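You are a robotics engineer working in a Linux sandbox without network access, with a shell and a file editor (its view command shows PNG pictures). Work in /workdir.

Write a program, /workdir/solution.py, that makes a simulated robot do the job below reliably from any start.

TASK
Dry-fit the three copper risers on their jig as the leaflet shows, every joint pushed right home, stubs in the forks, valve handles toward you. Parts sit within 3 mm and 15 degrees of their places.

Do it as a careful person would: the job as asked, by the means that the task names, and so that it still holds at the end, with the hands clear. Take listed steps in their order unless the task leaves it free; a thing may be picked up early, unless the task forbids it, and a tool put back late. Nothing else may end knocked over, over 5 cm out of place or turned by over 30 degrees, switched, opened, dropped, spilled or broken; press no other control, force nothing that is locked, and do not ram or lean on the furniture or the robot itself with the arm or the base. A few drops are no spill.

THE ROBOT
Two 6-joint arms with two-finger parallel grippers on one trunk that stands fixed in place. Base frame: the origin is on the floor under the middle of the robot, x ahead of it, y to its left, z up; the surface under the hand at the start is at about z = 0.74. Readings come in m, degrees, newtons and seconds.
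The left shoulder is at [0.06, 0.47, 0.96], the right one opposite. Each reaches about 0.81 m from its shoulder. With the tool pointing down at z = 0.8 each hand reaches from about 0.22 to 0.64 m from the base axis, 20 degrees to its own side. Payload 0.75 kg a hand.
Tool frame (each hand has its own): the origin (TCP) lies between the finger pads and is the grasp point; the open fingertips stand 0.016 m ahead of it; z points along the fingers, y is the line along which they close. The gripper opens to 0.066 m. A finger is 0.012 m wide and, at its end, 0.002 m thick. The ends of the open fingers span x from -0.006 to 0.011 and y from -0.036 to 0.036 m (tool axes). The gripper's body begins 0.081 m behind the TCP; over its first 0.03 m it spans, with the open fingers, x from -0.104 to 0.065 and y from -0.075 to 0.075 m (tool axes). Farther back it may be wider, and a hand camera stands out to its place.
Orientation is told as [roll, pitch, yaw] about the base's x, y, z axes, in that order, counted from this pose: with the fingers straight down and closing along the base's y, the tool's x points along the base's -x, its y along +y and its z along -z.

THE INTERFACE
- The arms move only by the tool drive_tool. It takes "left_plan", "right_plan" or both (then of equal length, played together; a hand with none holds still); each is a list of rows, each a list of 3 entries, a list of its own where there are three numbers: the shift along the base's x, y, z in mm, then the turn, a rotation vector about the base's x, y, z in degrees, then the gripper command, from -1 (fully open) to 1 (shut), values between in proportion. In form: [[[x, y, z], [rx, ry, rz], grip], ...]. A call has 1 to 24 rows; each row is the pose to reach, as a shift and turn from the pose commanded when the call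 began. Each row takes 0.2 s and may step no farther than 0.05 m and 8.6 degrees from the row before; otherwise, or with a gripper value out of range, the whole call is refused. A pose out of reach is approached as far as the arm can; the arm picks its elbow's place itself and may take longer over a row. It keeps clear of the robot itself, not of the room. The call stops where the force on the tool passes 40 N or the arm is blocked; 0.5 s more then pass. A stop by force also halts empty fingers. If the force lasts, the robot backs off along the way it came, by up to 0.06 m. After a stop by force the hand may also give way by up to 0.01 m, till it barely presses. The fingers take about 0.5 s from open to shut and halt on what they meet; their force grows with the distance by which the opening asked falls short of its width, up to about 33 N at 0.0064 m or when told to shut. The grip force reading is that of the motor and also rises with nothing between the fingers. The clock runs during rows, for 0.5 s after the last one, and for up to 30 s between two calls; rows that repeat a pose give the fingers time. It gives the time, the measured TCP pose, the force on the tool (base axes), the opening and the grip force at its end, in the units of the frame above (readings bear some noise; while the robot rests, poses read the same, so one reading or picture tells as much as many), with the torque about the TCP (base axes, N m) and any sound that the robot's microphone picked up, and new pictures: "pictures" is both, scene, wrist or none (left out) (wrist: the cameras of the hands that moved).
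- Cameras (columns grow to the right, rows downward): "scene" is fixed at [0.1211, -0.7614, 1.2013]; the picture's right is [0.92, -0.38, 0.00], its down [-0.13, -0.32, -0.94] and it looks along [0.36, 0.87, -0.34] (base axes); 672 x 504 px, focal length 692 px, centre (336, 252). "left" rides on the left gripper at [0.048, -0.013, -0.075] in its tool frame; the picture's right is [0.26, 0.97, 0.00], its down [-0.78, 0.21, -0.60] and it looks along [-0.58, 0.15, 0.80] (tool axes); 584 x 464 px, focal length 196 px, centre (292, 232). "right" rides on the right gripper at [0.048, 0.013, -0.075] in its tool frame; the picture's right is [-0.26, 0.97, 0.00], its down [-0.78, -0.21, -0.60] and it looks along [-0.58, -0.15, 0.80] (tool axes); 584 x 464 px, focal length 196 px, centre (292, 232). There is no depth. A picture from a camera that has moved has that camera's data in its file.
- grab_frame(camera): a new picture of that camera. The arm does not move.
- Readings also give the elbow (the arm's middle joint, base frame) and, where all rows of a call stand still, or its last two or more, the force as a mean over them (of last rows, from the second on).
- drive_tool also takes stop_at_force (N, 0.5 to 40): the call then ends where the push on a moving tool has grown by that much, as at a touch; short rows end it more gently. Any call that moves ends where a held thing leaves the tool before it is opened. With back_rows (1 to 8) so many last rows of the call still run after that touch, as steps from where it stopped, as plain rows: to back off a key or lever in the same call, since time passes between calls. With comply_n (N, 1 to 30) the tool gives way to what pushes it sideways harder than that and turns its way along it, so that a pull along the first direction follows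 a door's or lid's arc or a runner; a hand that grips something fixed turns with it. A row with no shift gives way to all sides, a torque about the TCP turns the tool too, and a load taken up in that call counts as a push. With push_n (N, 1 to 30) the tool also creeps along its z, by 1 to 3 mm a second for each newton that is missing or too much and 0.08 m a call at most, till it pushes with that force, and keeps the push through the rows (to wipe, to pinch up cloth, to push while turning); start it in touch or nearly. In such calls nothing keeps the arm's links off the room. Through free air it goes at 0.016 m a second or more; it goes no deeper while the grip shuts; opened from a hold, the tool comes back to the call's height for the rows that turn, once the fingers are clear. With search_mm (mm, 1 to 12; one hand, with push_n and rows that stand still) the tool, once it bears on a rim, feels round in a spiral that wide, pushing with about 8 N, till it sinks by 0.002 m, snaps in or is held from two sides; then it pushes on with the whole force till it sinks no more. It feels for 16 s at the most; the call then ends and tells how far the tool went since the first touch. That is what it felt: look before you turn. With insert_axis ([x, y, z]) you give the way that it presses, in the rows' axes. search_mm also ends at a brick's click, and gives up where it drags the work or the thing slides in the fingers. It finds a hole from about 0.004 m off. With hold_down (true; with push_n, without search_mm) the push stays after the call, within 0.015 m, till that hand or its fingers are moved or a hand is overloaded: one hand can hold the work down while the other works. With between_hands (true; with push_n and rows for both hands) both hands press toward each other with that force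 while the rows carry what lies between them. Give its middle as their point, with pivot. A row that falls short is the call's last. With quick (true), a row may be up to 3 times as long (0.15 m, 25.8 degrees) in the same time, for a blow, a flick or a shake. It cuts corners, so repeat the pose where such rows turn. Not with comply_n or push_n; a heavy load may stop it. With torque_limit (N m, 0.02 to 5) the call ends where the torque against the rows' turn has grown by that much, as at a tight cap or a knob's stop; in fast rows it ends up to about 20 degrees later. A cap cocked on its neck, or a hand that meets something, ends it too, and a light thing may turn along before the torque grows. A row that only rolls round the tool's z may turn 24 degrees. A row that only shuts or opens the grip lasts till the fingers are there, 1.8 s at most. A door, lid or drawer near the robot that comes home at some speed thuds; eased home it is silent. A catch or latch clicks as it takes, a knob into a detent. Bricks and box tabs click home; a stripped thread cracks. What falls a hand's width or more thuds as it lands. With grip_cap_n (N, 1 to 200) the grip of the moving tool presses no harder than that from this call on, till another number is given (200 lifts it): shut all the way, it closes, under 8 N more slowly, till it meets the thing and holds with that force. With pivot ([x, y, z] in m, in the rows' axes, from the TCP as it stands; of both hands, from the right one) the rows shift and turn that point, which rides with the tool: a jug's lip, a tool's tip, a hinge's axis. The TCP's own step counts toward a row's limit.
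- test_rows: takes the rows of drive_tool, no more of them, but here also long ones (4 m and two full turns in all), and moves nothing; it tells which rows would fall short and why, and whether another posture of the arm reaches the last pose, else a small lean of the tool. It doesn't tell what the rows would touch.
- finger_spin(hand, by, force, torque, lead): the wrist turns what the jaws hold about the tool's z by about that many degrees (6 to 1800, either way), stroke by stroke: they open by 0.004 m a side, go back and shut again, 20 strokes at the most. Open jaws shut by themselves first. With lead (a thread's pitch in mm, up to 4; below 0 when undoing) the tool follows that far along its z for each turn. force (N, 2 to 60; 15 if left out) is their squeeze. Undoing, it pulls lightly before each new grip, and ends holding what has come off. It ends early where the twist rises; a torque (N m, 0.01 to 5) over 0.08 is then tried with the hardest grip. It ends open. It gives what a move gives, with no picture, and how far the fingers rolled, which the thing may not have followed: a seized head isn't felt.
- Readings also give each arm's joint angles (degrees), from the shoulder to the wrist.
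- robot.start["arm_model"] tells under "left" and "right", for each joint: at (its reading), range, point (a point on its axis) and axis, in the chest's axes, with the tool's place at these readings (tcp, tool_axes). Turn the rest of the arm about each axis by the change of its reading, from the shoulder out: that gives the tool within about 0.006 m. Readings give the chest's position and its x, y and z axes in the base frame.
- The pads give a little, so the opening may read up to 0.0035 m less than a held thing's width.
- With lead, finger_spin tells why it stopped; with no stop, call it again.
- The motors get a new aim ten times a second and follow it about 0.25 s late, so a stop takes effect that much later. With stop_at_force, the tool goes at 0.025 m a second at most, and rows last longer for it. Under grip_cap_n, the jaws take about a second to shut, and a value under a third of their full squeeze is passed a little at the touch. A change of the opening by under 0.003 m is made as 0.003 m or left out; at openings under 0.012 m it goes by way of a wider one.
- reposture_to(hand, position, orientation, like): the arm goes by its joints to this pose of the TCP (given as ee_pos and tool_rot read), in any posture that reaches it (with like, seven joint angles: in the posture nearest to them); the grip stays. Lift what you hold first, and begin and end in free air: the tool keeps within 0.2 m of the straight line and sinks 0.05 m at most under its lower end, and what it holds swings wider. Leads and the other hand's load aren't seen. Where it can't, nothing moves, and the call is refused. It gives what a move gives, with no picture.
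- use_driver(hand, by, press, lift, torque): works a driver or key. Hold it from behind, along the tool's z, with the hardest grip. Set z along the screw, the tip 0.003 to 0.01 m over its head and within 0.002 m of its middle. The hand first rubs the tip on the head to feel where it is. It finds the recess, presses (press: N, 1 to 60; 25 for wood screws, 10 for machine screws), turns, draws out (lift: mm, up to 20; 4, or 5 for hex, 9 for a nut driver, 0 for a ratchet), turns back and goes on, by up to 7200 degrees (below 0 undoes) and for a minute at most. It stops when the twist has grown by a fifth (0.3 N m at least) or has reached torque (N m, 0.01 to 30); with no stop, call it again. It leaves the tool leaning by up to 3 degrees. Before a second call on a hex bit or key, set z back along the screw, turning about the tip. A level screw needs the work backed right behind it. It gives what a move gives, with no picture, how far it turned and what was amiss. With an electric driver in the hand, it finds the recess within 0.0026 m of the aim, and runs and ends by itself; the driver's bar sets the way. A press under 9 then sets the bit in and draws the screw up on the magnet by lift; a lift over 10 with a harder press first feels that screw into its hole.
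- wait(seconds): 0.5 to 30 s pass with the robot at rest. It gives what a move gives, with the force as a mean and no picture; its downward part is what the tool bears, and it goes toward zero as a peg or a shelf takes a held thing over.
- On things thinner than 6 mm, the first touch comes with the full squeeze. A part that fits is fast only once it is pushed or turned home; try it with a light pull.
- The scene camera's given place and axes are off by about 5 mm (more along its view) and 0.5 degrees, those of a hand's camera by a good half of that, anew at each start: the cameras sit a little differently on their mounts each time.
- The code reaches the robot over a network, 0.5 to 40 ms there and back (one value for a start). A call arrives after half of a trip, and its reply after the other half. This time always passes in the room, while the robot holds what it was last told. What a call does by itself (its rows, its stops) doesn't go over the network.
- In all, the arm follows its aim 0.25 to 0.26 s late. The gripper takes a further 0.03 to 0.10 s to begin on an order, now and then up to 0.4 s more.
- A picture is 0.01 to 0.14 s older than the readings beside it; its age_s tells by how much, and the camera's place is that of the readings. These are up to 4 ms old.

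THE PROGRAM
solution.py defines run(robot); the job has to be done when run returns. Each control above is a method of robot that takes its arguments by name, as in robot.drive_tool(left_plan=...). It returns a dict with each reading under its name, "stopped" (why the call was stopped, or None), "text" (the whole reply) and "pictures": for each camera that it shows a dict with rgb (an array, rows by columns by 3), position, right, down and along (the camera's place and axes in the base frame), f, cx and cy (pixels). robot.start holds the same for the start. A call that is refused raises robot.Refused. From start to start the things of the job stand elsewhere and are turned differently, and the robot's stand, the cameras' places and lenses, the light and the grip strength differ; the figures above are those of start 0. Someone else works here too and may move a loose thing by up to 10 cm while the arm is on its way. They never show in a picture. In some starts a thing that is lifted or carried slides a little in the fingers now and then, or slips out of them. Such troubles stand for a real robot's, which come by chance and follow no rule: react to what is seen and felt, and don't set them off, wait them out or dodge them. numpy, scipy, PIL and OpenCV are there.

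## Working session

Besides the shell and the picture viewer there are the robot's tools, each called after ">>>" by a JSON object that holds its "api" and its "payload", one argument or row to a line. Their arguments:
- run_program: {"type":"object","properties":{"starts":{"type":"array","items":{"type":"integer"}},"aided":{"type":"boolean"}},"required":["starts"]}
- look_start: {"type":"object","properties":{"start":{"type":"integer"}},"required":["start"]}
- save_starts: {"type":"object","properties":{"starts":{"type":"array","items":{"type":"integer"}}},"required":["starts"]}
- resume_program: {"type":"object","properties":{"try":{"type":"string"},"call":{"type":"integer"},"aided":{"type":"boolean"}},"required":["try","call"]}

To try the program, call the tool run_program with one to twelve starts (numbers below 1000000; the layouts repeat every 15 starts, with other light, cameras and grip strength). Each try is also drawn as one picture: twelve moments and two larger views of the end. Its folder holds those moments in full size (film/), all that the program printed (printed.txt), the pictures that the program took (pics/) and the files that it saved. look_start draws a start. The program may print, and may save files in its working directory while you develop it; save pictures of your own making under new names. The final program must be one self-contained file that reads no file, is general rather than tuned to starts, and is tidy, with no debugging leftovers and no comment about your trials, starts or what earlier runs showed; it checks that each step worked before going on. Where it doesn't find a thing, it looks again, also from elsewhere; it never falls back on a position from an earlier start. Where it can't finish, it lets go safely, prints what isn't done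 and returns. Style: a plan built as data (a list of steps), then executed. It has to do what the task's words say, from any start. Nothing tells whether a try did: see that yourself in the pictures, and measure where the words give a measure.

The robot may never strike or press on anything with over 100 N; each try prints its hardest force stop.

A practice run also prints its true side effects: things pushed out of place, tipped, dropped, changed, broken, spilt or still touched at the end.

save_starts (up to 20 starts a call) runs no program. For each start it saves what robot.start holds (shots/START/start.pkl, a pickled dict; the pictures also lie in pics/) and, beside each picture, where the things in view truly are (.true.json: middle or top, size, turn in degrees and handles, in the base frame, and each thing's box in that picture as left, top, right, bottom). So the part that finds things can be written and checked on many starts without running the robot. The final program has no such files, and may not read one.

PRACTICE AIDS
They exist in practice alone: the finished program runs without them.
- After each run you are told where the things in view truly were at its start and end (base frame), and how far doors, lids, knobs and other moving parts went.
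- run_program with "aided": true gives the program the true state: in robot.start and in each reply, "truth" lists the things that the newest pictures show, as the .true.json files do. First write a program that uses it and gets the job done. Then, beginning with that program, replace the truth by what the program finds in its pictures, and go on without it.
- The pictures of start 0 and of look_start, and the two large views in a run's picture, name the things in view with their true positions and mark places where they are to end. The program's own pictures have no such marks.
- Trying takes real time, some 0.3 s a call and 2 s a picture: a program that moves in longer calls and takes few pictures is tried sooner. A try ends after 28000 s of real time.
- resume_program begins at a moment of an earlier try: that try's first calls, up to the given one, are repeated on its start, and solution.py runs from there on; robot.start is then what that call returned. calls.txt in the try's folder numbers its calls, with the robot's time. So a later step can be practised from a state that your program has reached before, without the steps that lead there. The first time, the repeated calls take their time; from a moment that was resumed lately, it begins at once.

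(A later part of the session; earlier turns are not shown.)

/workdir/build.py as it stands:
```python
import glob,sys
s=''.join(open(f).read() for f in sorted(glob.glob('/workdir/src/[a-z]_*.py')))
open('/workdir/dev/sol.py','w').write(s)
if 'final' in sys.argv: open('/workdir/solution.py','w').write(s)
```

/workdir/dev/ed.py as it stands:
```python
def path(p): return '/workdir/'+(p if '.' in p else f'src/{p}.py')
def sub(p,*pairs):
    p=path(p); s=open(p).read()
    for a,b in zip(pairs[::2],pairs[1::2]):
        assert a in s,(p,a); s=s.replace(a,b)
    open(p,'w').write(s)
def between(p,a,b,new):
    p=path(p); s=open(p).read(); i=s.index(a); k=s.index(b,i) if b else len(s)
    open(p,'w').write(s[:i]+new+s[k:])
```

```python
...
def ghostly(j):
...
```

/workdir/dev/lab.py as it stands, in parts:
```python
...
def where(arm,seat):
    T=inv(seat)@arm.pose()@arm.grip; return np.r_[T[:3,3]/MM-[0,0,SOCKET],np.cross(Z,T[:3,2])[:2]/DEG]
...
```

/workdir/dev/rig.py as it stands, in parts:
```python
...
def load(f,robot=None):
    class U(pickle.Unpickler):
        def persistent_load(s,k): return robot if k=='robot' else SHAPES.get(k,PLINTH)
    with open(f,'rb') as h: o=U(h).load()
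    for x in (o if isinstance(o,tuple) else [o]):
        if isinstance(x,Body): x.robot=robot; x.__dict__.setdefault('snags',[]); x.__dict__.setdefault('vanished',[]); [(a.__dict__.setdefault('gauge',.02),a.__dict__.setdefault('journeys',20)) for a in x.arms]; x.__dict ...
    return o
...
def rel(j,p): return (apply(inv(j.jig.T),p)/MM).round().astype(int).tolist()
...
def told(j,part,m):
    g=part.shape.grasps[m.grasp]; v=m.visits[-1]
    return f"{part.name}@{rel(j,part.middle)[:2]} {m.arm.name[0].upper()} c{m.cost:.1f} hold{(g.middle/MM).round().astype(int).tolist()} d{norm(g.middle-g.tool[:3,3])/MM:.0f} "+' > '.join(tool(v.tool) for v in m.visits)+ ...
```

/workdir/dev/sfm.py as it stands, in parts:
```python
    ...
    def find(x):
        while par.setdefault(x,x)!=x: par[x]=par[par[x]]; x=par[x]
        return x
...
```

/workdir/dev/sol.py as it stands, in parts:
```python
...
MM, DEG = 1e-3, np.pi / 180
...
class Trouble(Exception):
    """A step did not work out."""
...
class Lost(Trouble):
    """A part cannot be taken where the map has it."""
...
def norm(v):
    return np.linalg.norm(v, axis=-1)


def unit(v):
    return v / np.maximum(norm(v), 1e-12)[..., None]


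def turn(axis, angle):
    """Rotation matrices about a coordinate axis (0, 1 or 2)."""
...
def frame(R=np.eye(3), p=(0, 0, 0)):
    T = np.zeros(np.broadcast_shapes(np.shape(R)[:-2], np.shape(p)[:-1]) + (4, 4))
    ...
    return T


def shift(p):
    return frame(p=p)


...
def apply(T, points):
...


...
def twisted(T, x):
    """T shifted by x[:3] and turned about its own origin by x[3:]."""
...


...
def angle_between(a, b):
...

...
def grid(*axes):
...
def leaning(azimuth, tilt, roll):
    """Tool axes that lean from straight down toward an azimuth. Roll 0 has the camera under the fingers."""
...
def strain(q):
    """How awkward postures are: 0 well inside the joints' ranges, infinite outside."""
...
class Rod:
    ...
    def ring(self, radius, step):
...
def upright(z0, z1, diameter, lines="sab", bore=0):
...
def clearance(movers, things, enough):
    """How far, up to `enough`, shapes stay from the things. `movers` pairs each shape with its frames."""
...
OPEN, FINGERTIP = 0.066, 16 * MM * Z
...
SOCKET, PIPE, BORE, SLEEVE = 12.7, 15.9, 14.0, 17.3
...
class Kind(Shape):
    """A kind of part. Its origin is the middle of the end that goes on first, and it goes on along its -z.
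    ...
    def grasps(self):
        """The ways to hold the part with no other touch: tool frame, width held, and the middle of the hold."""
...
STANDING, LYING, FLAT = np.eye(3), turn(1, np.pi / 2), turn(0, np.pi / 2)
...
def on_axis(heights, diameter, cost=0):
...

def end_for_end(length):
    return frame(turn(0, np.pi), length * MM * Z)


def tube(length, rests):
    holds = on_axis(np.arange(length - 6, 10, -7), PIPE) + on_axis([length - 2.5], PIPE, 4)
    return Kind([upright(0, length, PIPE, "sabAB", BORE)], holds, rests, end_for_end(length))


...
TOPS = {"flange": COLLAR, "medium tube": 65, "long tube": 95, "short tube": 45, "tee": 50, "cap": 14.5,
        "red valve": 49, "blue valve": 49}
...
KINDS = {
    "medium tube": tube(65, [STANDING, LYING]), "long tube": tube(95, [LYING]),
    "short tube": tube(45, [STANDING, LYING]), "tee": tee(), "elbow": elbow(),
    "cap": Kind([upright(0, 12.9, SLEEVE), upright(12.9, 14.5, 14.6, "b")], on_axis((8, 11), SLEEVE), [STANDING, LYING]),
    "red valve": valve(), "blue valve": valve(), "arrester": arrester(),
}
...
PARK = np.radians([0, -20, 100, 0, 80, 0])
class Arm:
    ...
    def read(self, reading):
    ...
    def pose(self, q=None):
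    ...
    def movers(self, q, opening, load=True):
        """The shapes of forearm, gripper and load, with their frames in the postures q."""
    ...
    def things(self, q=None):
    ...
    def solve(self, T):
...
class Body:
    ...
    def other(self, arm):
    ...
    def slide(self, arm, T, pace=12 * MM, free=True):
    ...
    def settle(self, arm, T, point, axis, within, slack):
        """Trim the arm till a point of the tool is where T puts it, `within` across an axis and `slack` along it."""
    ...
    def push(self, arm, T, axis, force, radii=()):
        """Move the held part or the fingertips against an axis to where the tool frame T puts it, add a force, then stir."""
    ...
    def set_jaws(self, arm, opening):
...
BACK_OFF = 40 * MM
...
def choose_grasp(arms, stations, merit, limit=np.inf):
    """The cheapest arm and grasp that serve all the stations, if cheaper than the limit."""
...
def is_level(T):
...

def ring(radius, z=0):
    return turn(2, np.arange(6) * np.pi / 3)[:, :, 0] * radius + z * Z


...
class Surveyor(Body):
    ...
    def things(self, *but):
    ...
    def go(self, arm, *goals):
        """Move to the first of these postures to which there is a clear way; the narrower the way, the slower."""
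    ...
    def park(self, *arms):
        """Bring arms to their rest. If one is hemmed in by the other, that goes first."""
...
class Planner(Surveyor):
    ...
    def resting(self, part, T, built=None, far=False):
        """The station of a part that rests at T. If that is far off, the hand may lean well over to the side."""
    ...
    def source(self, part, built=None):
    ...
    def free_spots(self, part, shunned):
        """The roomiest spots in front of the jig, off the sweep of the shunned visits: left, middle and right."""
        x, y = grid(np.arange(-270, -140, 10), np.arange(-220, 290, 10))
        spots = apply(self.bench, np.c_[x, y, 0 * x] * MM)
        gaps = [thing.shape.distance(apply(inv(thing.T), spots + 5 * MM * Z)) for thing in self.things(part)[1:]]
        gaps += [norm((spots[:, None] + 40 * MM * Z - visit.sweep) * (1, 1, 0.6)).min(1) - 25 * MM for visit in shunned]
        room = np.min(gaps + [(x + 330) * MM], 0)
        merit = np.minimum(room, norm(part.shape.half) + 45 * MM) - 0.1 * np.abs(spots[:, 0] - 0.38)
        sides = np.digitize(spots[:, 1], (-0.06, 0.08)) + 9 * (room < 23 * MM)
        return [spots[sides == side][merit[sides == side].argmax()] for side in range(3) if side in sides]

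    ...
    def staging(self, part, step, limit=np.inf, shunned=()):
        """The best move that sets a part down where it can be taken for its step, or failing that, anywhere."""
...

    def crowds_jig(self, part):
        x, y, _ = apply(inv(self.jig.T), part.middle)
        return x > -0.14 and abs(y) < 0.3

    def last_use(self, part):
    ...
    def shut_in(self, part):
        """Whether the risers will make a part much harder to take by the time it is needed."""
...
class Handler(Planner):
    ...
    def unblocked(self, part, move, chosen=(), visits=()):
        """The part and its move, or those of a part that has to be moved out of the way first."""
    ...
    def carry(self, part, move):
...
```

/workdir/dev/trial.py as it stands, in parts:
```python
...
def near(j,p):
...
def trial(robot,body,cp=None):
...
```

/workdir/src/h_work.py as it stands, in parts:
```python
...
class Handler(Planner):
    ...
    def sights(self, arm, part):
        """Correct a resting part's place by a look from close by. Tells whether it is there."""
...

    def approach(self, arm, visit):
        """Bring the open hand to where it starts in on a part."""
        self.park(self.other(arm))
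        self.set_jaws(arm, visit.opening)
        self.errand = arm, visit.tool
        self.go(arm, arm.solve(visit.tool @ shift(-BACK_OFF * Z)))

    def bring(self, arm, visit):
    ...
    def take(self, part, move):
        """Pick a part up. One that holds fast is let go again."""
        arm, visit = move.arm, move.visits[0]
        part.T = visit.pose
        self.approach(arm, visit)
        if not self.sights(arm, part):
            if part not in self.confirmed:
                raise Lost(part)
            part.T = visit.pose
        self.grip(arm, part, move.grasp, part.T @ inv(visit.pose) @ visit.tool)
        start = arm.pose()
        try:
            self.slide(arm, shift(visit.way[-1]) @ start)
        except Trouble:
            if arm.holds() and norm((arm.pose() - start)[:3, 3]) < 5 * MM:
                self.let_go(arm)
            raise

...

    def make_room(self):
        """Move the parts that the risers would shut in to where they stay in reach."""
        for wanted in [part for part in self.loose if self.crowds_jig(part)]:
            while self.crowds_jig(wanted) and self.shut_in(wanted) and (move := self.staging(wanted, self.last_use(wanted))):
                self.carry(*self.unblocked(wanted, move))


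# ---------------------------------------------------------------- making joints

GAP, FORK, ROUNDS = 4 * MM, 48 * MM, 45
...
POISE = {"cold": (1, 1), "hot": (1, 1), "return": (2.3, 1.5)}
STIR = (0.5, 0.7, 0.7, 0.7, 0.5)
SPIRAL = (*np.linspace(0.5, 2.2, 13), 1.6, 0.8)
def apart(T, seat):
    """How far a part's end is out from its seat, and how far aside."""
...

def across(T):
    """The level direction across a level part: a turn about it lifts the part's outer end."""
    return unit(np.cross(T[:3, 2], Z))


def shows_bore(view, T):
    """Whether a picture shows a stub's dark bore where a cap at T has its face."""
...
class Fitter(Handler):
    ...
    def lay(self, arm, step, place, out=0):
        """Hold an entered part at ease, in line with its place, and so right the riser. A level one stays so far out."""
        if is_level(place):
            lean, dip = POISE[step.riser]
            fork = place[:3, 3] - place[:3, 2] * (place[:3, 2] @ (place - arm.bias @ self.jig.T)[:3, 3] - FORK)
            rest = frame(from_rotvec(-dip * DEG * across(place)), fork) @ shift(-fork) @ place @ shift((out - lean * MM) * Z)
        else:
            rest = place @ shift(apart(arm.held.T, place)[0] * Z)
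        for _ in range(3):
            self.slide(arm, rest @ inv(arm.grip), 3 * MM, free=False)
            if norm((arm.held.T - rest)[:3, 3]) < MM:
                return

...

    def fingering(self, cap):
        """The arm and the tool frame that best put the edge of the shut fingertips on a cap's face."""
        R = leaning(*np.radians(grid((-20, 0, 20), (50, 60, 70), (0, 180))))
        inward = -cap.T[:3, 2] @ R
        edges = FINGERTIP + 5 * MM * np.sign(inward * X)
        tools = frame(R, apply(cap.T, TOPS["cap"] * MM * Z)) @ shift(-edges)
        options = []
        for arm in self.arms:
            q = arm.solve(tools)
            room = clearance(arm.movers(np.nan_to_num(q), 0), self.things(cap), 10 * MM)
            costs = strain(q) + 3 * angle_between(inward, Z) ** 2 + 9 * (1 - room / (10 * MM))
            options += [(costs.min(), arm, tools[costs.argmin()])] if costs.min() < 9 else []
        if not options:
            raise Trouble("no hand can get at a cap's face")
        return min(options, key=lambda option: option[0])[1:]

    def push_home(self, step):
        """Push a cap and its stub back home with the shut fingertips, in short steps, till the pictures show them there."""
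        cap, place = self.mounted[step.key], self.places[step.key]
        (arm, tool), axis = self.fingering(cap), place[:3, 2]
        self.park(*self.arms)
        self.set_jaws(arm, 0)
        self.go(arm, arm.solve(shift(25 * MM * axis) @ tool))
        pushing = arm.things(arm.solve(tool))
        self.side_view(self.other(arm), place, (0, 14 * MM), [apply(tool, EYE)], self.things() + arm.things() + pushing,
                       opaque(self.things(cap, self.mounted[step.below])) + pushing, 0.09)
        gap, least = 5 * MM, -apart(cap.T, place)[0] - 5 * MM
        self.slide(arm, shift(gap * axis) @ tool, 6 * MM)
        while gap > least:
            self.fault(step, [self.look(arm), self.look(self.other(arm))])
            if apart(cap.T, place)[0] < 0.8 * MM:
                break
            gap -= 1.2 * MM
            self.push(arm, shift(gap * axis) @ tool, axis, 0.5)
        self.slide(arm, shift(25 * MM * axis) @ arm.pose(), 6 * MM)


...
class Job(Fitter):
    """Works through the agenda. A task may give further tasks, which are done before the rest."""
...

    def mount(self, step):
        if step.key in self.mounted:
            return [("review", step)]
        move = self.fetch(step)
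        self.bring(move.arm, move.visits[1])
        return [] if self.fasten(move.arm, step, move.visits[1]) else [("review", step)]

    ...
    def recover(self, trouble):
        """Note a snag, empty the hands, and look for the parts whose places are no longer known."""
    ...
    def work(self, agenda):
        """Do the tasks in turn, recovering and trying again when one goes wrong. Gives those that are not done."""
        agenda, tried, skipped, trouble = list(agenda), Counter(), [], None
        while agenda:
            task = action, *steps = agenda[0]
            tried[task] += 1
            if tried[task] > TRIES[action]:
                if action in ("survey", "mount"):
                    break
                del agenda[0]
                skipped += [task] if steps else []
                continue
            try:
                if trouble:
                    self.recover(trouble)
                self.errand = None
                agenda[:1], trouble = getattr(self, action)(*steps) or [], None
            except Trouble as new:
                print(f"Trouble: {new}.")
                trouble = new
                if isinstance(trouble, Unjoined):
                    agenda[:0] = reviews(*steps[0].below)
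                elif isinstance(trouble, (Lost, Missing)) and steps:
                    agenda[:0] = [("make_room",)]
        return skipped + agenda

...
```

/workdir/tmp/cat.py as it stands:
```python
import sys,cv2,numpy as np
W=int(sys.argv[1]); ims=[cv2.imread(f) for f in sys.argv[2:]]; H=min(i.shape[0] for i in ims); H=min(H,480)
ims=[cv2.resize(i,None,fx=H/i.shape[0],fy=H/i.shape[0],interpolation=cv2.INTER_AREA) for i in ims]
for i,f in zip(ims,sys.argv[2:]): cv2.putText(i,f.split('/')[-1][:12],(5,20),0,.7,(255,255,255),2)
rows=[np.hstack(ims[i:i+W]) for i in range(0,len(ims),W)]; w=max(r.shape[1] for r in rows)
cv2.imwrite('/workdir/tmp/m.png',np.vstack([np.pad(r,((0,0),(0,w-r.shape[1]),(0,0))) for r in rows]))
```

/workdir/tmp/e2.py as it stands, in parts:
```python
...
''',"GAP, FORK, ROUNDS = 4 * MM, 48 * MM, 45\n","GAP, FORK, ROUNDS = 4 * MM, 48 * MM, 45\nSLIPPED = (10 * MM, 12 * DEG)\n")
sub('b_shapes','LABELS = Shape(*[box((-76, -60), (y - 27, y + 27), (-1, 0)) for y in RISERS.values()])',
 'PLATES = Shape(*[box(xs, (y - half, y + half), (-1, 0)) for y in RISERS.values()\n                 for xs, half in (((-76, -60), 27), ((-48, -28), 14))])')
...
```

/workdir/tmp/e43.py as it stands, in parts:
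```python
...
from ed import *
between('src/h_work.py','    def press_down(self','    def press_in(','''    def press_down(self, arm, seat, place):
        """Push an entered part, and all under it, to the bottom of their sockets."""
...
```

```bash
cd /workdir && rm -rf tmp/src_050 && cp -r src tmp/src_050 && python3 - <<'E'
import sys,re; sys.path.insert(0,'dev')
from ed import sub
s=open('src/h_work.py').read()
a=s.index('    def fingering(self, cap):'); b=s.index('    def push_home(self, step):')
s=s[:a]+s[b:]
acr='''def across(T):
    """The level direction across a level part: a turn about it lifts the part's outer end."""
    return unit(np.cross(T[:3, 2], Z))


'''
assert acr in s
s=s.replace(acr,'')
open('src/h_work.py','w').write(s)
sub('g_job','def ring(radius, z=0):',acr+'def ring(radius, z=0):',
'''    def crowds_jig(self, part):''','''    def fingering(self, part, points, outward, azimuths, tilts):
        """The arm and the tool frame that best put the edge of the shut fingertips on one of some points of a part."""
        R = leaning(*np.radians(grid(azimuths, tilts, (0, 180))))
        inward, options = -outward @ R, []
        for arm, point in itertools.product(self.arms, points):
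            tools = frame(R, point) @ shift(-FINGERTIP - 5 * MM * np.sign(inward * X))
            q = arm.solve(np.vstack([tools, tools @ shift(-BACK_OFF * Z)]))
            room = clearance(arm.movers(np.nan_to_num(q), 0), self.things(part), 10 * MM).reshape(2, -1).min(0)
            costs = strain(q).reshape(2, -1).max(0) + 3 * angle_between(inward, Z) ** 2 - room / MM
            options += [(costs[i], arm, tools[i]) for i in np.flatnonzero(np.isfinite(costs) & (room > 0))]
        return min(options, key=lambda option: option[0])[1:] if options else None

    def crowds_jig(self, part):''',
'''room = np.min(gaps + [(x + 330) * MM], 0)''','''room = np.min(gaps + [(x + 320) / 2 * MM], 0)''',
'''"""The roomiest spots in front of the jig, off the sweep of the shunned visits: left, middle and right."""''',
'''"""The roomiest spots before the jig, off the bench's edge and the shunned visits' sweep: left, middle and right."""''')
sub('h_work',
'''    def approach(self, arm, visit):
        """Bring the open hand to where it starts in on a part."""
        self.park(self.other(arm))
        self.set_jaws(arm, visit.opening)
        self.errand = arm, visit.tool
        self.go(arm, arm.solve(visit.tool @ shift(-BACK_OFF * Z)))
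''','''    def approach(self, arm, tool, opening):
        """Bring an empty hand to where it starts in on a part. If its jaws might meet something, they are set at rest."""
        self.park(self.other(arm))
        jaws = arm.movers(np.tile(arm.q, (6, 1)), np.linspace(arm.width, opening, 6))[1:3]
        if clearance(jaws, self.things(), 5 * MM).min() < 4 * MM:
            self.park(arm)
        self.set_jaws(arm, opening)
        self.errand = arm, tool
        self.go(arm, arm.solve(tool @ shift(-BACK_OFF * Z)))
''',
'''        part.T = visit.pose
        self.approach(arm, visit)''','''        part.T = visit.pose
        self.approach(arm, visit.tool, visit.opening)''',
'''        self.approach(arm, visit)
        try:''','''        self.approach(arm, visit.tool, visit.opening)
        try:''',
'''    def make_room(self):
        """Move the parts that the risers would shut in to where they stay in reach."""
''','''    def roll_out(self, part):
        """Roll a lying part away from what it rests against, by two light strokes of the fingertips over its crest."""
        ways = np.outer((1, -1), across(part.T))
        rooms = clearance([(part.shape, shift(12 * MM * ways + 6 * MM * Z) @ part.T)], self.things(part), 3 * MM)
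        way = ways[np.argmax(rooms - MM * ways[:, 0])]
        for _ in range(2):
            before = part.middle
            crest = before + part.shape.half[0] * Z + np.outer((0, -0.5, 0.5), part.shape.half[2] * part.T[:3, 2])
            touch = self.fingering(part, crest - 2 * MM * way, Z, np.arange(0, 360, 20), np.arange(10, 70, 10))
            if not touch:
                return
            arm, tool = touch
            self.approach(arm, tool, 0)
            if not self.sights(arm, part):
                raise Lost(part)
            tool = shift(part.middle - before) @ tool
            self.slide(arm, shift(5 * MM * Z) @ tool)
            self.settle(arm, shift(5 * MM * Z) @ tool, FINGERTIP, Z, MM, 2 * MM)
            for drawn in (0, 7, 14):
                self.push(arm, shift(drawn * MM * way - 1.5 * MM * Z) @ tool, Z, 1.5)
            self.slide(arm, shift(12 * MM * Z) @ arm.pose() @ shift(-BACK_OFF / 2 * Z), 6 * MM)
            part.T = shift(7 * MM * way) @ part.T

    def make_room(self):
        """Free the parts that have rolled into a corner, and move those that the risers would shut in."""
        for part in [part for part in self.loose if part.shape.round and is_level(part.T)]:
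            if not choose_grasp(self.arms, [self.source(part)], part.shape.carrying):
                self.roll_out(part)
''',
'''        (arm, tool), axis = self.fingering(cap), place[:3, 2]
''','''        touch = self.fingering(cap, [apply(cap.T, TOPS["cap"] * MM * Z)], cap.T[:3, 2], (-20, 0, 20), (50, 60, 70))
        if not touch:
            raise Trouble(f"no hand can get at the {step}")
        (arm, tool), axis = touch, place[:3, 2]
''',
'''            rest = place @ shift(apart(arm.held.T, place)[0] * Z)
''','''            rest = twisted(place @ shift(apart(arm.held.T, place)[0] * Z), COUNTERPOISE * (step.part == "arrester"))
''',
'''STIR = (0.5''','''# A valve's handle weighs its riser forward, so the arrester is left leaning back a little.
COUNTERPOISE = np.array([0.6 * MM, 0, 0, 0, 0.5 * DEG, 0])
STIR = (0.5''',
'''                elif isinstance(trouble, (Lost, Missing)) and steps:''','''                elif action == "mount":''')
sub('b_shapes',
'''def end_for_end(length):''','''def by_ends(length):
    """The hold across both ends of a short part, for when its sides are hemmed in."""
    return [(length / 2 * Z, Y, length, 0, 6)] * (length < 50)


def end_for_end(length):''',
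'''on_axis([length - 2.5], PIPE, 4)''','''on_axis([length - 2.5], PIPE, 4) + by_ends(length)''',
'''    "cap": Kind([upright(0, 12.9, SLEEVE), upright(12.9, 14.5, 14.6, "b")], on_axis((8, 11), SLEEVE), [STANDING, LYING]),
''','''    "cap": Kind([upright(0, 12.9, SLEEVE), upright(12.9, 14.5, 14.6, "b")], on_axis((8, 11), SLEEVE) + by_ends(14.5),
                [STANDING, LYING]),
''')
E
python3 build.py; cat > tmp/ro.py <<'E'
import sys; sys.path.insert(0,'/workdir/dev')
from ghost import *
import glob
j=load(sorted(glob.glob('/workdir/runs/050_start79/cp*.pkl'))[-1]); j.snags=[]
for a in j.arms: a.counted=PARK-a.offset
for k in ('cap','short tube'):
    g=KINDS[k].grasps; print(k,len(g),(g.cost==6).sum(), g.tool[g.cost==6][0][:3,1].round(2))
tube=next(p for p in j.loose if p.name=='long tube'); T0=tube.T.copy(); print(rel(j,tube.middle))
mounted=dict(j.mounted)
for keep in (0,1):
    j.mounted={k:v for k,v in mounted.items() if keep or k[1]=='flange'}
    for d in (0,2,4,6,8,10,14,20):
        tube.T=shift((-d*MM,0,0))@T0; m=choose_grasp(j.arms,[j.source(tube)],tube.shape.carrying); print(keep,d,m and told(j,tube,m))
    tube.T=T0.copy()
    ghostly(j); f=Job.fingering
    def ff(*a):
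        t=time.process_time(); r=f(j,*a); print('  finger',r and (r[0].name,tool(r[1]),rel(j,apply(r[1],FINGERTIP))),f'{time.process_time()-t:.1f}s'); return r
    j.fingering=ff; j.w=.002; j.roll_out(tube); print(rel(j,tube.middle))
    for a in j.arms: a.counted=PARK-a.offset
E
OMP_NUM_THREADS=1 python3 tmp/ro.py
```

```text
cap 324 108 [ 0.  0. -1.]
short tube 756 108 [ 0.  0. -1.]
[-87, -52, -10]
0 0 None
0 2 None
0 4 None
0 6 None
0 8 long tube@[-95, -52] R c15.0 hold[0, 0, 82] d12 az1/t20/r90
0 10 long tube@[-97, -52] R c9.9 hold[0, 0, 75] d12 az1/t20/r-90
0 14 long tube@[-101, -52] R c5.1 hold[0, 0, 47] d12 az1/t20/r90
0 20 long tube@[-107, -52] R c4.1 hold[0, 0, 68] d12 az1/t15/r89
  finger ('right', 'az0/t30/r180', [-81, -29, 0]) 0.4s
  finger ('right', 'az80/t30/r-0', [-90, -72, 0]) 0.5s
[-101, -53, -10]
1 0 None
1 2 None
1 4 None
1 6 None
1 8 long tube@[-95, -52] R c15.5 hold[0, 0, 33] d12 az1/t20/r-90
1 10 long tube@[-97, -52] R c10.0 hold[0, 0, 33] d12 az1/t20/r-90
1 14 long tube@[-101, -52] R c5.1 hold[0, 0, 47] d12 az1/t20/r-90
1 20 long tube@[-107, -52] R c4.5 hold[0, 0, 47] d12 az1/t20/r-90
  finger ('right', 'az0/t40/r180', [-81, -52, 1]) 0.6s
  finger ('right', 'az80/t30/r-0', [-90, -72, 0]) 0.7s
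[-101, -53, -10]
```

```bash
cd /workdir && python3 - <<'E'
import sys; sys.path.insert(0,'dev')
from ed import sub
sub('h_work','np.outer((0, -0.5, 0.5), part.shape.half[2]','np.outer((0, -0.3, 0.3), part.shape.half[2]')
E
python3 build.py; sed -i 's/^wrap(.fingering.*$/wrap("fingering",after=lambda j,r,*a:j.robot.say("finger",r and (r[0].name,tool(r[1]))))/' dev/trial.py; ls runs/050_start79/cp*; sed -n 106,110p runs/050_start79/calls.txt | cut -c1-120
cat > solution.py <<'E'
import sys; sys.path.insert(0,'/workdir/dev')
from trial import *
def body(j):
    say=j.robot.say
    tube=min((p for p in j.loose if p.name=='long tube'),key=lambda p:norm(p.middle-(.51,-.05,.75)))
    push=j.push
    def p(arm,T,*a):
        push(arm,T,*a); say('  push',(apply(T,FINGERTIP)/MM).round(1),(apply(arm.pose(),FINGERTIP)/MM).round(1),j.robot.last[arm.name+'_wrist_force'],near(j,tube))
    j.push=p
    say((tube.middle/MM).round(1),near(j,tube))
    j.roll_out(tube); say('rolled',(tube.middle/MM).round(1),near(j,tube)); j.push=push
    m=j.staging(tube,j.last_use(tube)); j.carry(*j.unblocked(tube,m)); say('staged',(tube.middle/MM).round(1),near(j,tube))
    cap=min((p for p in j.loose if p.name=='cap'),key=lambda p:norm(p.middle-(.33,0,.75)))
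    k=cap.shape
    def lying(merit):
        st=[j.resting(cap,frame(j.bench[:3,:3]@turn(2,y*DEG),s)@k.rests[1]) for s in j.free_spots(cap,()) for y in range(0,360,45)]
        ms=[m for s in st if (m:=choose_grasp(j.arms,[j.source(cap),s],merit))]
        j.carry(cap,min(ms,key=lambda m:m.cost)); say('cap',(cap.middle/MM).round(1),near(j,cap))
    lying(k.carrying)
    lying(np.where(k.grasps.cost==6,k.carrying,np.inf))
    lying(np.where(k.grasps.cost==6,k.carrying,np.inf))
def run(robot): trial(robot,body,'/workdir/runs/050_start79/cp0108.pkl')
E
```

```text
runs/050_start79/cp0071.pkl
runs/050_start79/cp0108.pkl
runs/050_start79/cp0165.pkl
runs/050_start79/cp0220.pkl
runs/050_start79/cp0255.pkl
runs/050_start79/cp0302.pkl
runs/050_start79/cp0350.pkl
runs/050_start79/cp0380.pkl
runs/050_start79/cp0425.pkl
runs/050_start79/cp0460.pkl
runs/050_start79/cp0567.pkl
runs/050_start79/cp0575.pkl
runs/050_start79/cp0611.pkl
runs/050_start79/cp0624.pkl
runs/050_start79/cp0634.pkl
runs/050_start79/cp0643.pkl
runs/050_start79/cp0655.pkl
runs/050_start79/cp0666.pkl
runs/050_start79/cp0675.pkl
runs/050_start79/cp0685.pkl
runs/050_start79/cp0698.pkl
106 272.2 s grab_frame
107 278.8 s drive_tool
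108 279.5 s drive_tool
109 287.8 s drive_tool
110 292.7 s drive_tool
```

>>> {"api": "resume_program", "payload": {
  "try": "050_start79",
  "call": 108,
  "aided": true
}}

```text
start 79: the program crashed; ended at 315 s after 14 calls; force stops 0; side effects: none; picture: runs/051_start79/film.png
truly, at the start (base frame, m): medium cut tube middle [0.458, 0.172, 0.778], turned 90.0 degrees; medium cut tube middle [0.506, 0.218, 0.778], turned 90.0 degrees; medium cut tube middle [0.554, 0.172, 0.778], turned 90.0 degrees; bright copper tee middle [0.372, 0.17, 0.749], turned -159.0 degrees; bright copper tee middle [0.358, -0.206, 0.749], turned 157.0 degrees; bright copper elbow middle [0.463, -0.001, 0.749], turned 140.0 degrees; long cut tube middle [0.662, -0.17, 0.748], turned 22.0 degrees; bright end cap middle [0.485, -0.085, 0.747], turned 32.0 degrees; long cut tube middle [0.407, -0.109, 0.748], turned 9.0 degrees; bright end cap middle [0.314, 0.13, 0.747], turned -131.0 degrees; long cut tube middle [0.458, -0.186, 0.748], turned 3.0 degrees; bright end cap middle [0.416, 0.014, 0.747], turned 6.0 degrees; short cut tube middle [0.434, 0.35, 0.762], turned 41.0 degrees; short cut tube middle [0.539, 0.273, 0.762], turned 80.0 degrees; red-handled ball valve middle [0.651, -0.033, 0.765], turned 15.0 degrees; water hammer arrester middle [0.408, 0.289, 0.78], turned -55.0 degrees
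truly, at the end (base frame, m): medium cut tube middle [0.458, 0.172, 0.778], turned 90.0 degrees; medium cut tube middle [0.506, 0.218, 0.778], turned 90.0 degrees; medium cut tube middle [0.554, 0.172, 0.778], turned 90.0 degrees; bright copper tee middle [0.372, 0.17, 0.749], turned -159.0 degrees; bright copper tee middle [0.358, -0.206, 0.749], turned 157.0 degrees; bright copper elbow middle [0.463, 0.0, 0.749], turned 141.0 degrees; long cut tube middle [0.492, -0.052, 0.748], turned -179.0 degrees; bright end cap middle [0.506, -0.113, 0.747], turned -1.0 degrees; long cut tube middle [0.407, -0.109, 0.748], turned 9.0 degrees; bright end cap middle [0.314, 0.13, 0.747], turned -131.0 degrees; long cut tube middle [0.458, -0.186, 0.748], turned 3.0 degrees; bright end cap middle [0.327, 0.002, 0.747], turned -130.0 degrees; short cut tube middle [0.434, 0.35, 0.762], turned 41.0 degrees; short cut tube middle [0.539, 0.273, 0.762], turned 80.0 degrees; red-handled ball valve middle [0.651, -0.033, 0.765], turned 15.0 degrees; water hammer arrester middle [0.408, 0.289, 0.78], turned -55.0 degrees
Traceback (most recent call last):
  File "/workdir/dev/trial.py", line 74, in trial
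    try: body(j)
         ~~~~^^^
  File "solution.py", line 11, in body
    j.roll_out(tube); say('rolled',(tube.middle/MM).round(1),near(j,tube)); j.push=push
    ~~~~~~~~~~^^^^^^
  File "/workdir/dev/sol.py", line 1867, in roll_out
    raise Lost(part)
sol.Lost: a long tube is not where it was

During handling of the above exception, another exception occurred:

Traceback (most recent call last):
  File "solution.py", line 22, in run
    def run(robot): trial(robot,body,'/workdir/runs/050_start79/cp0108.pkl')
                    ~~~~~^^^^^^^^^^^^^^^^^^^^^^^^^^^^^^^^^^^^^^^^^^^^^^^^^^^
  File "/workdir/dev/trial.py", line 75, in trial
    except Exception: s.say(traceback.format_exc()); checkpoint(j,'crash')
                                                     ~~~~~~~~~~^^^^^^^^^^^
  File "/workdir/dev/trial.py", line 62, in checkpoint
    def checkpoint(j,tag): dump(j,f'cp{j.robot.n:04d}.pkl'); j.robot.say('==',tag,f'clock {j.robot.last["clock"]:.0f} cpu {time.process_time():.0f} mem {resource.getrusage(0).ru_maxrss//1000}')
                           ~~~~^^^^^^^^^^^^^^^^^^^^^^^^^^^^
  File "/workdir/dev/rig.py", line 11, in dump
    with open(f,'wb') as h: P(h).dump(o)
                            ~~~~~~~~~^^^
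AttributeError: Can't get local object 'body.<locals>.p'
```

```bash
cd /workdir; cut -c1-220 runs/051_start79/exp.txt | head -20; ls runs/051_start79/*.jpg; python3 tmp/cat.py 2 runs/051_start79/*_s.jpg
```

```text
[108 0s] [515.  -47.8 745.4] long(506,-52,748 t90 y1)
[108 1s] finger ('right', 'az0/t40/r180')
[112 14s]   sight True 0.68 [ 2.7 -0.6  0.1] [ 0. -0. -0.] [517.9 -48.3 745.5] long(506,-52,748 t90 y1)
[115 21s]   push [523.7 -48.3 755.2] [522.8 -50.3 754.1] [-5.2, -6.3, 5.7] long(506,-52,748 t90 y1)
[116 23s]   push [516.7 -48.5 755.2] [515.1 -49.3 750.2] [1.3, 1.3, 1.4] long(491,-52,748 t90 y-179)
[117 25s]   push [509.7 -48.8 755.2] [509.4 -48.6 753.7] [4.6, 6.8, -4.8] long(492,-52,748 t90 y-179)
[118 28s] finger ('right', 'az80/t40/r180')
[122 40s]   sight False 0.70 [ 3.6  0.7 -0. ] [ 0.  0. -1.] [515.3 -47.9 745.6] long(492,-52,748 t90 y-179)
[122 40s] Traceback (most recent call last):
  File "/workdir/dev/trial.py", line 74, in trial
    try: body(j)
         ~~~~^^^
  File "solution.py", line 11, in body
    j.roll_out(tube); say('rolled',(tube.middle/MM).round(1),near(j,tube)); j.push=push
    ~~~~~~~~~~^^^^^^
  File "/workdir/dev/sol.py", line 1867, in roll_out
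    raise Lost(part)
sol.Lost: a long tube is not where it was

runs/051_start79/0112_s.jpg
runs/051_start79/0122_s.jpg
```

View /workdir/tmp/m.png

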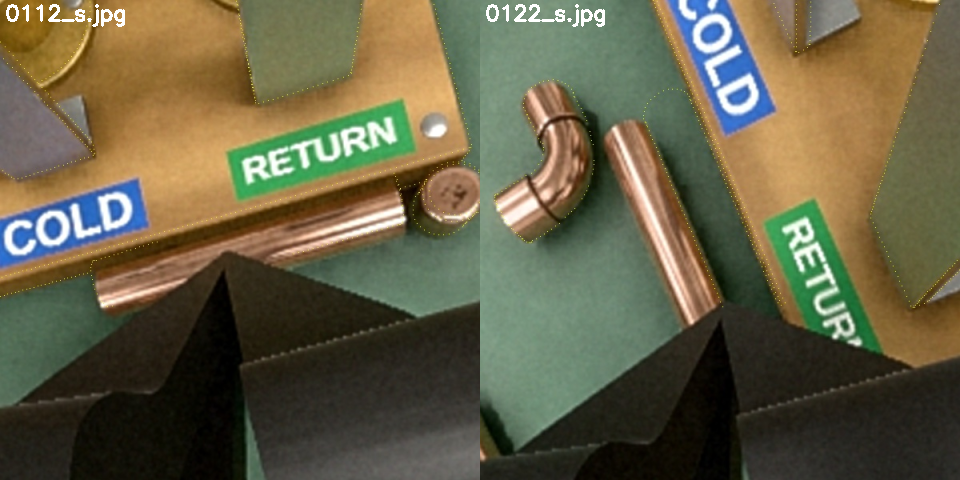

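```bash
cd /workdir && python3 - <<'E'
import sys; sys.path.insert(0,'dev')
from ed import sub
s=open('src/h_work.py').read()
a=s.index('    def roll_out(self, part):'); b=s.index('\n# ---------------------------------------------------------------- making joints')
s=s[:a]+'''    def roll_out(self, part):
        """Roll a lying part away from what it rests against, by a light stroke over its crest. Tells if a hand could."""
        ways, before = np.outer((1, -1), across(part.T)), part.middle
        rooms = clearance([(part.shape, shift(12 * MM * ways + 6 * MM * Z) @ part.T)], self.things(part), 3 * MM)
        way = ways[np.argmax(rooms - MM * ways[:, 0])]
        crest = before + part.shape.half[0] * Z + np.outer((0, -0.3, 0.3), part.shape.half[2] * part.T[:3, 2])
        touch = self.fingering(part, crest - 2 * MM * way, Z, np.arange(0, 360, 20), np.arange(10, 70, 10))
        if not touch:
            return False
        arm, tool = touch
        self.approach(arm, tool, 0)
        if self.sights(arm, part):
            tool = shift(part.middle - before) @ tool
            self.slide(arm, shift(5 * MM * Z) @ tool)
            self.settle(arm, shift(5 * MM * Z) @ tool, FINGERTIP, Z, MM, 2 * MM)
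            for drawn in (0, 4, 8, 12):
                self.push(arm, shift(drawn * MM * way - MM * Z) @ tool, Z, 1)
            self.slide(arm, shift(12 * MM * Z) @ arm.pose() @ shift(-BACK_OFF / 2 * Z), 6 * MM)
        return True

'''+s[b:]
open('src/h_work.py','w').write(s)
sub('h_work','''    def mount(self, step):''','''    def make_room(self):
        """Free the parts that have rolled into a corner, and move those that the risers would shut in."""
        for part in [part for part in self.loose if part.shape.round and is_level(part.T)]:
            if not choose_grasp(self.arms, [self.source(part)], part.shape.carrying) and self.roll_out(part):
                self.recover(Lost(part))
                return [("make_room",)]
        for wanted in [part for part in self.loose if self.crowds_jig(part)]:
            while self.crowds_jig(wanted) and self.shut_in(wanted) and (move := self.staging(wanted, self.last_use(wanted))):
                self.carry(*self.unblocked(wanted, move))
        return []

    def mount(self, step):''')
E
python3 build.py; python3 - <<'E'
s=open('/workdir/solution.py').read()
a=s.index("    tube=min("); b=s.index("    cap=min(")
s=s[:a]+'''    find=lambda:min((p for p in j.loose if p.name=='long tube'),key=lambda p:norm(p.middle-(.51,-.05,.75)))
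    say('undone',j.work([('make_room',)])); tube=find(); say('rolled',(tube.middle/MM).round(1),near(j,tube))
    for _ in range(3):
        m=j.staging(tube,j.last_use(tube)); p,m=j.unblocked(tube,m); j.carry(p,m); say('staged',(p.middle/MM).round(1),near(j,p))
        if p is tube: break
'''+s[b:]
open('/workdir/solution.py','w').write(s)
E
awk 'length>125{print FILENAME": "FNR}' src/*.py
```

```text
(no output)
```

>>> {"api": "resume_program", "payload": {
  "try": "050_start79",
  "call": 108,
  "aided": true
}}

```text
start 79: the program ran to its end; ended at 495 s after 79 calls; force stops 0; side effects: none; picture: runs/052_start79/film.png
truly, at the start (base frame, m): medium cut tube middle [0.458, 0.172, 0.778], turned 90.0 degrees; medium cut tube middle [0.506, 0.218, 0.778], turned 90.0 degrees; medium cut tube middle [0.554, 0.172, 0.778], turned 90.0 degrees; bright copper tee middle [0.372, 0.17, 0.749], turned -159.0 degrees; bright copper tee middle [0.358, -0.206, 0.749], turned 157.0 degrees; bright copper elbow middle [0.463, -0.001, 0.749], turned 140.0 degrees; long cut tube middle [0.662, -0.17, 0.748], turned 22.0 degrees; bright end cap middle [0.485, -0.085, 0.747], turned 32.0 degrees; long cut tube middle [0.407, -0.109, 0.748], turned 9.0 degrees; bright end cap middle [0.314, 0.13, 0.747], turned -131.0 degrees; long cut tube middle [0.458, -0.186, 0.748], turned 3.0 degrees; bright end cap middle [0.416, 0.014, 0.747], turned 6.0 degrees; short cut tube middle [0.434, 0.35, 0.762], turned 41.0 degrees; short cut tube middle [0.539, 0.273, 0.762], turned 80.0 degrees; red-handled ball valve middle [0.651, -0.033, 0.765], turned 15.0 degrees; water hammer arrester middle [0.408, 0.289, 0.78], turned -55.0 degrees
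truly, at the end (base frame, m): bright copper tee middle [0.372, 0.17, 0.749], turned -159.0 degrees; bright copper tee middle [0.358, -0.206, 0.749], turned 157.0 degrees; bright copper elbow middle [0.463, -0.001, 0.749], turned 140.0 degrees; long cut tube middle [0.383, -0.008, 0.748], turned 130.0 degrees; bright end cap middle [0.506, -0.113, 0.747], turned -1.0 degrees; long cut tube middle [0.407, -0.109, 0.748], turned 9.0 degrees; bright end cap middle [0.314, 0.13, 0.747], turned -131.0 degrees; long cut tube middle [0.458, -0.186, 0.748], turned 3.0 degrees; bright end cap middle [0.365, 0.04, 0.749], turned 93.0 degrees; short cut tube middle [0.434, 0.35, 0.762], turned 41.0 degrees; short cut tube middle [0.539, 0.273, 0.762], turned 80.0 degrees; red-handled ball valve middle [0.651, -0.033, 0.765], turned 15.0 degrees; water hammer arrester middle [0.408, 0.289, 0.78], turned -55.0 degrees; blue-handled ball valve middle [0.413, 0.092, 0.765], turned 143.0 degrees; water hammer arrester middle [0.512, 0.132, 0.78], turned 5.0 degrees; chrome shroud middle [0.355, 0.345, 0.75], turned 90.0 degrees
```

```bash
cd /workdir; cut -c1-200 runs/052_start79/exp.txt
```

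```text
[108 6s] finger ('right', 'az0/t40/r180')
[112 17s]   sight True 0.63 [ 2.7 -0.4 -0.1] [-0.  0. -0.] [518.1 -48.2 745.3] long(506,-52,748 t90 y1)
[119 28s] RECOVER a long tube is not where it was []
[130 59s] search done, missing [] ['long[468, -183, 745]', 'long[416, -107, 745]', 'cap[322, 133, 744]', 'elbo[471, 3, 744]', 'tee[367, -203, 745]', 'tee[380, 173, 745]', 'arre[415, 292, 777]', 'medi[
[130 59s] == recovered, missing [] clock 342 cpu 11 mem 182
[130 80s] undone []
[130 80s] rolled [501.7 -48.6 744.2] long(493,-52,748 t90 y-179)
[130 83s] take long tube@[-103, -52] R c10.1 hold[0, 0, 47] d12 az2/t20/r90 > az-140/t0/r180
[134 103s]   sight True 0.85 [ 0.1 -0.5  0.1] [-0. -0.  0.] [502.  -49.1 744.8] long(493,-52,748 t90 y-179)
[139 113s]   width 0.0146
[145 129s]   set down
[145 129s] staged [393.9  -7.3 744.7] long(383,-8,748 t90 y130)
[145 131s] take cap@[-270, 2] L c1.3 hold[0, 0, 11] d12 az-100/t40/r-180 > az45/t50/r-0
[150 143s]   sight True 0.54 [ 0.5 -1.2 -0. ] [ 0.  0. -0.] [335.2   3.2 744.9] cap(327,2,747 t0 y-130)
[154 152s]   width 0.0165
[160 171s]   set down
[160 171s] cap [373.6 253.4 744.7] cap(366,250,749 t90 y135)
[160 173s] take cap@[-229, 250] L c6.9 hold[0, 0, 7] d12 az-135/t0/r-90 > az-180/t0/r90
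[163 180s]   sight True 0.61 [-0.   0.   0.2] [-0.  0. -1.] [373.6 253.4 745. ] cap(366,250,749 t90 y135)
[167 188s]   width 0.0139
[174 204s]   set down
[174 204s] cap [372.9  43.8 745.3] cap(365,35,749 t90 y93)
[174 207s] take cap@[-231, 41] L c6.7 hold[0, 0, 7] d12 az-180/t0/r90 > az-180/t0/r90
[177 212s]   sight True 0.57 [-0.3 -5.7  0.2] [ 0. -0.  2.] [372.6  38.2 745.4] cap(365,35,749 t90 y93)
[181 221s]   width 0.0141
[187 235s]   set down
[187 235s] cap [373.4  44.1 745.2] cap(365,40,749 t90 y93)
```

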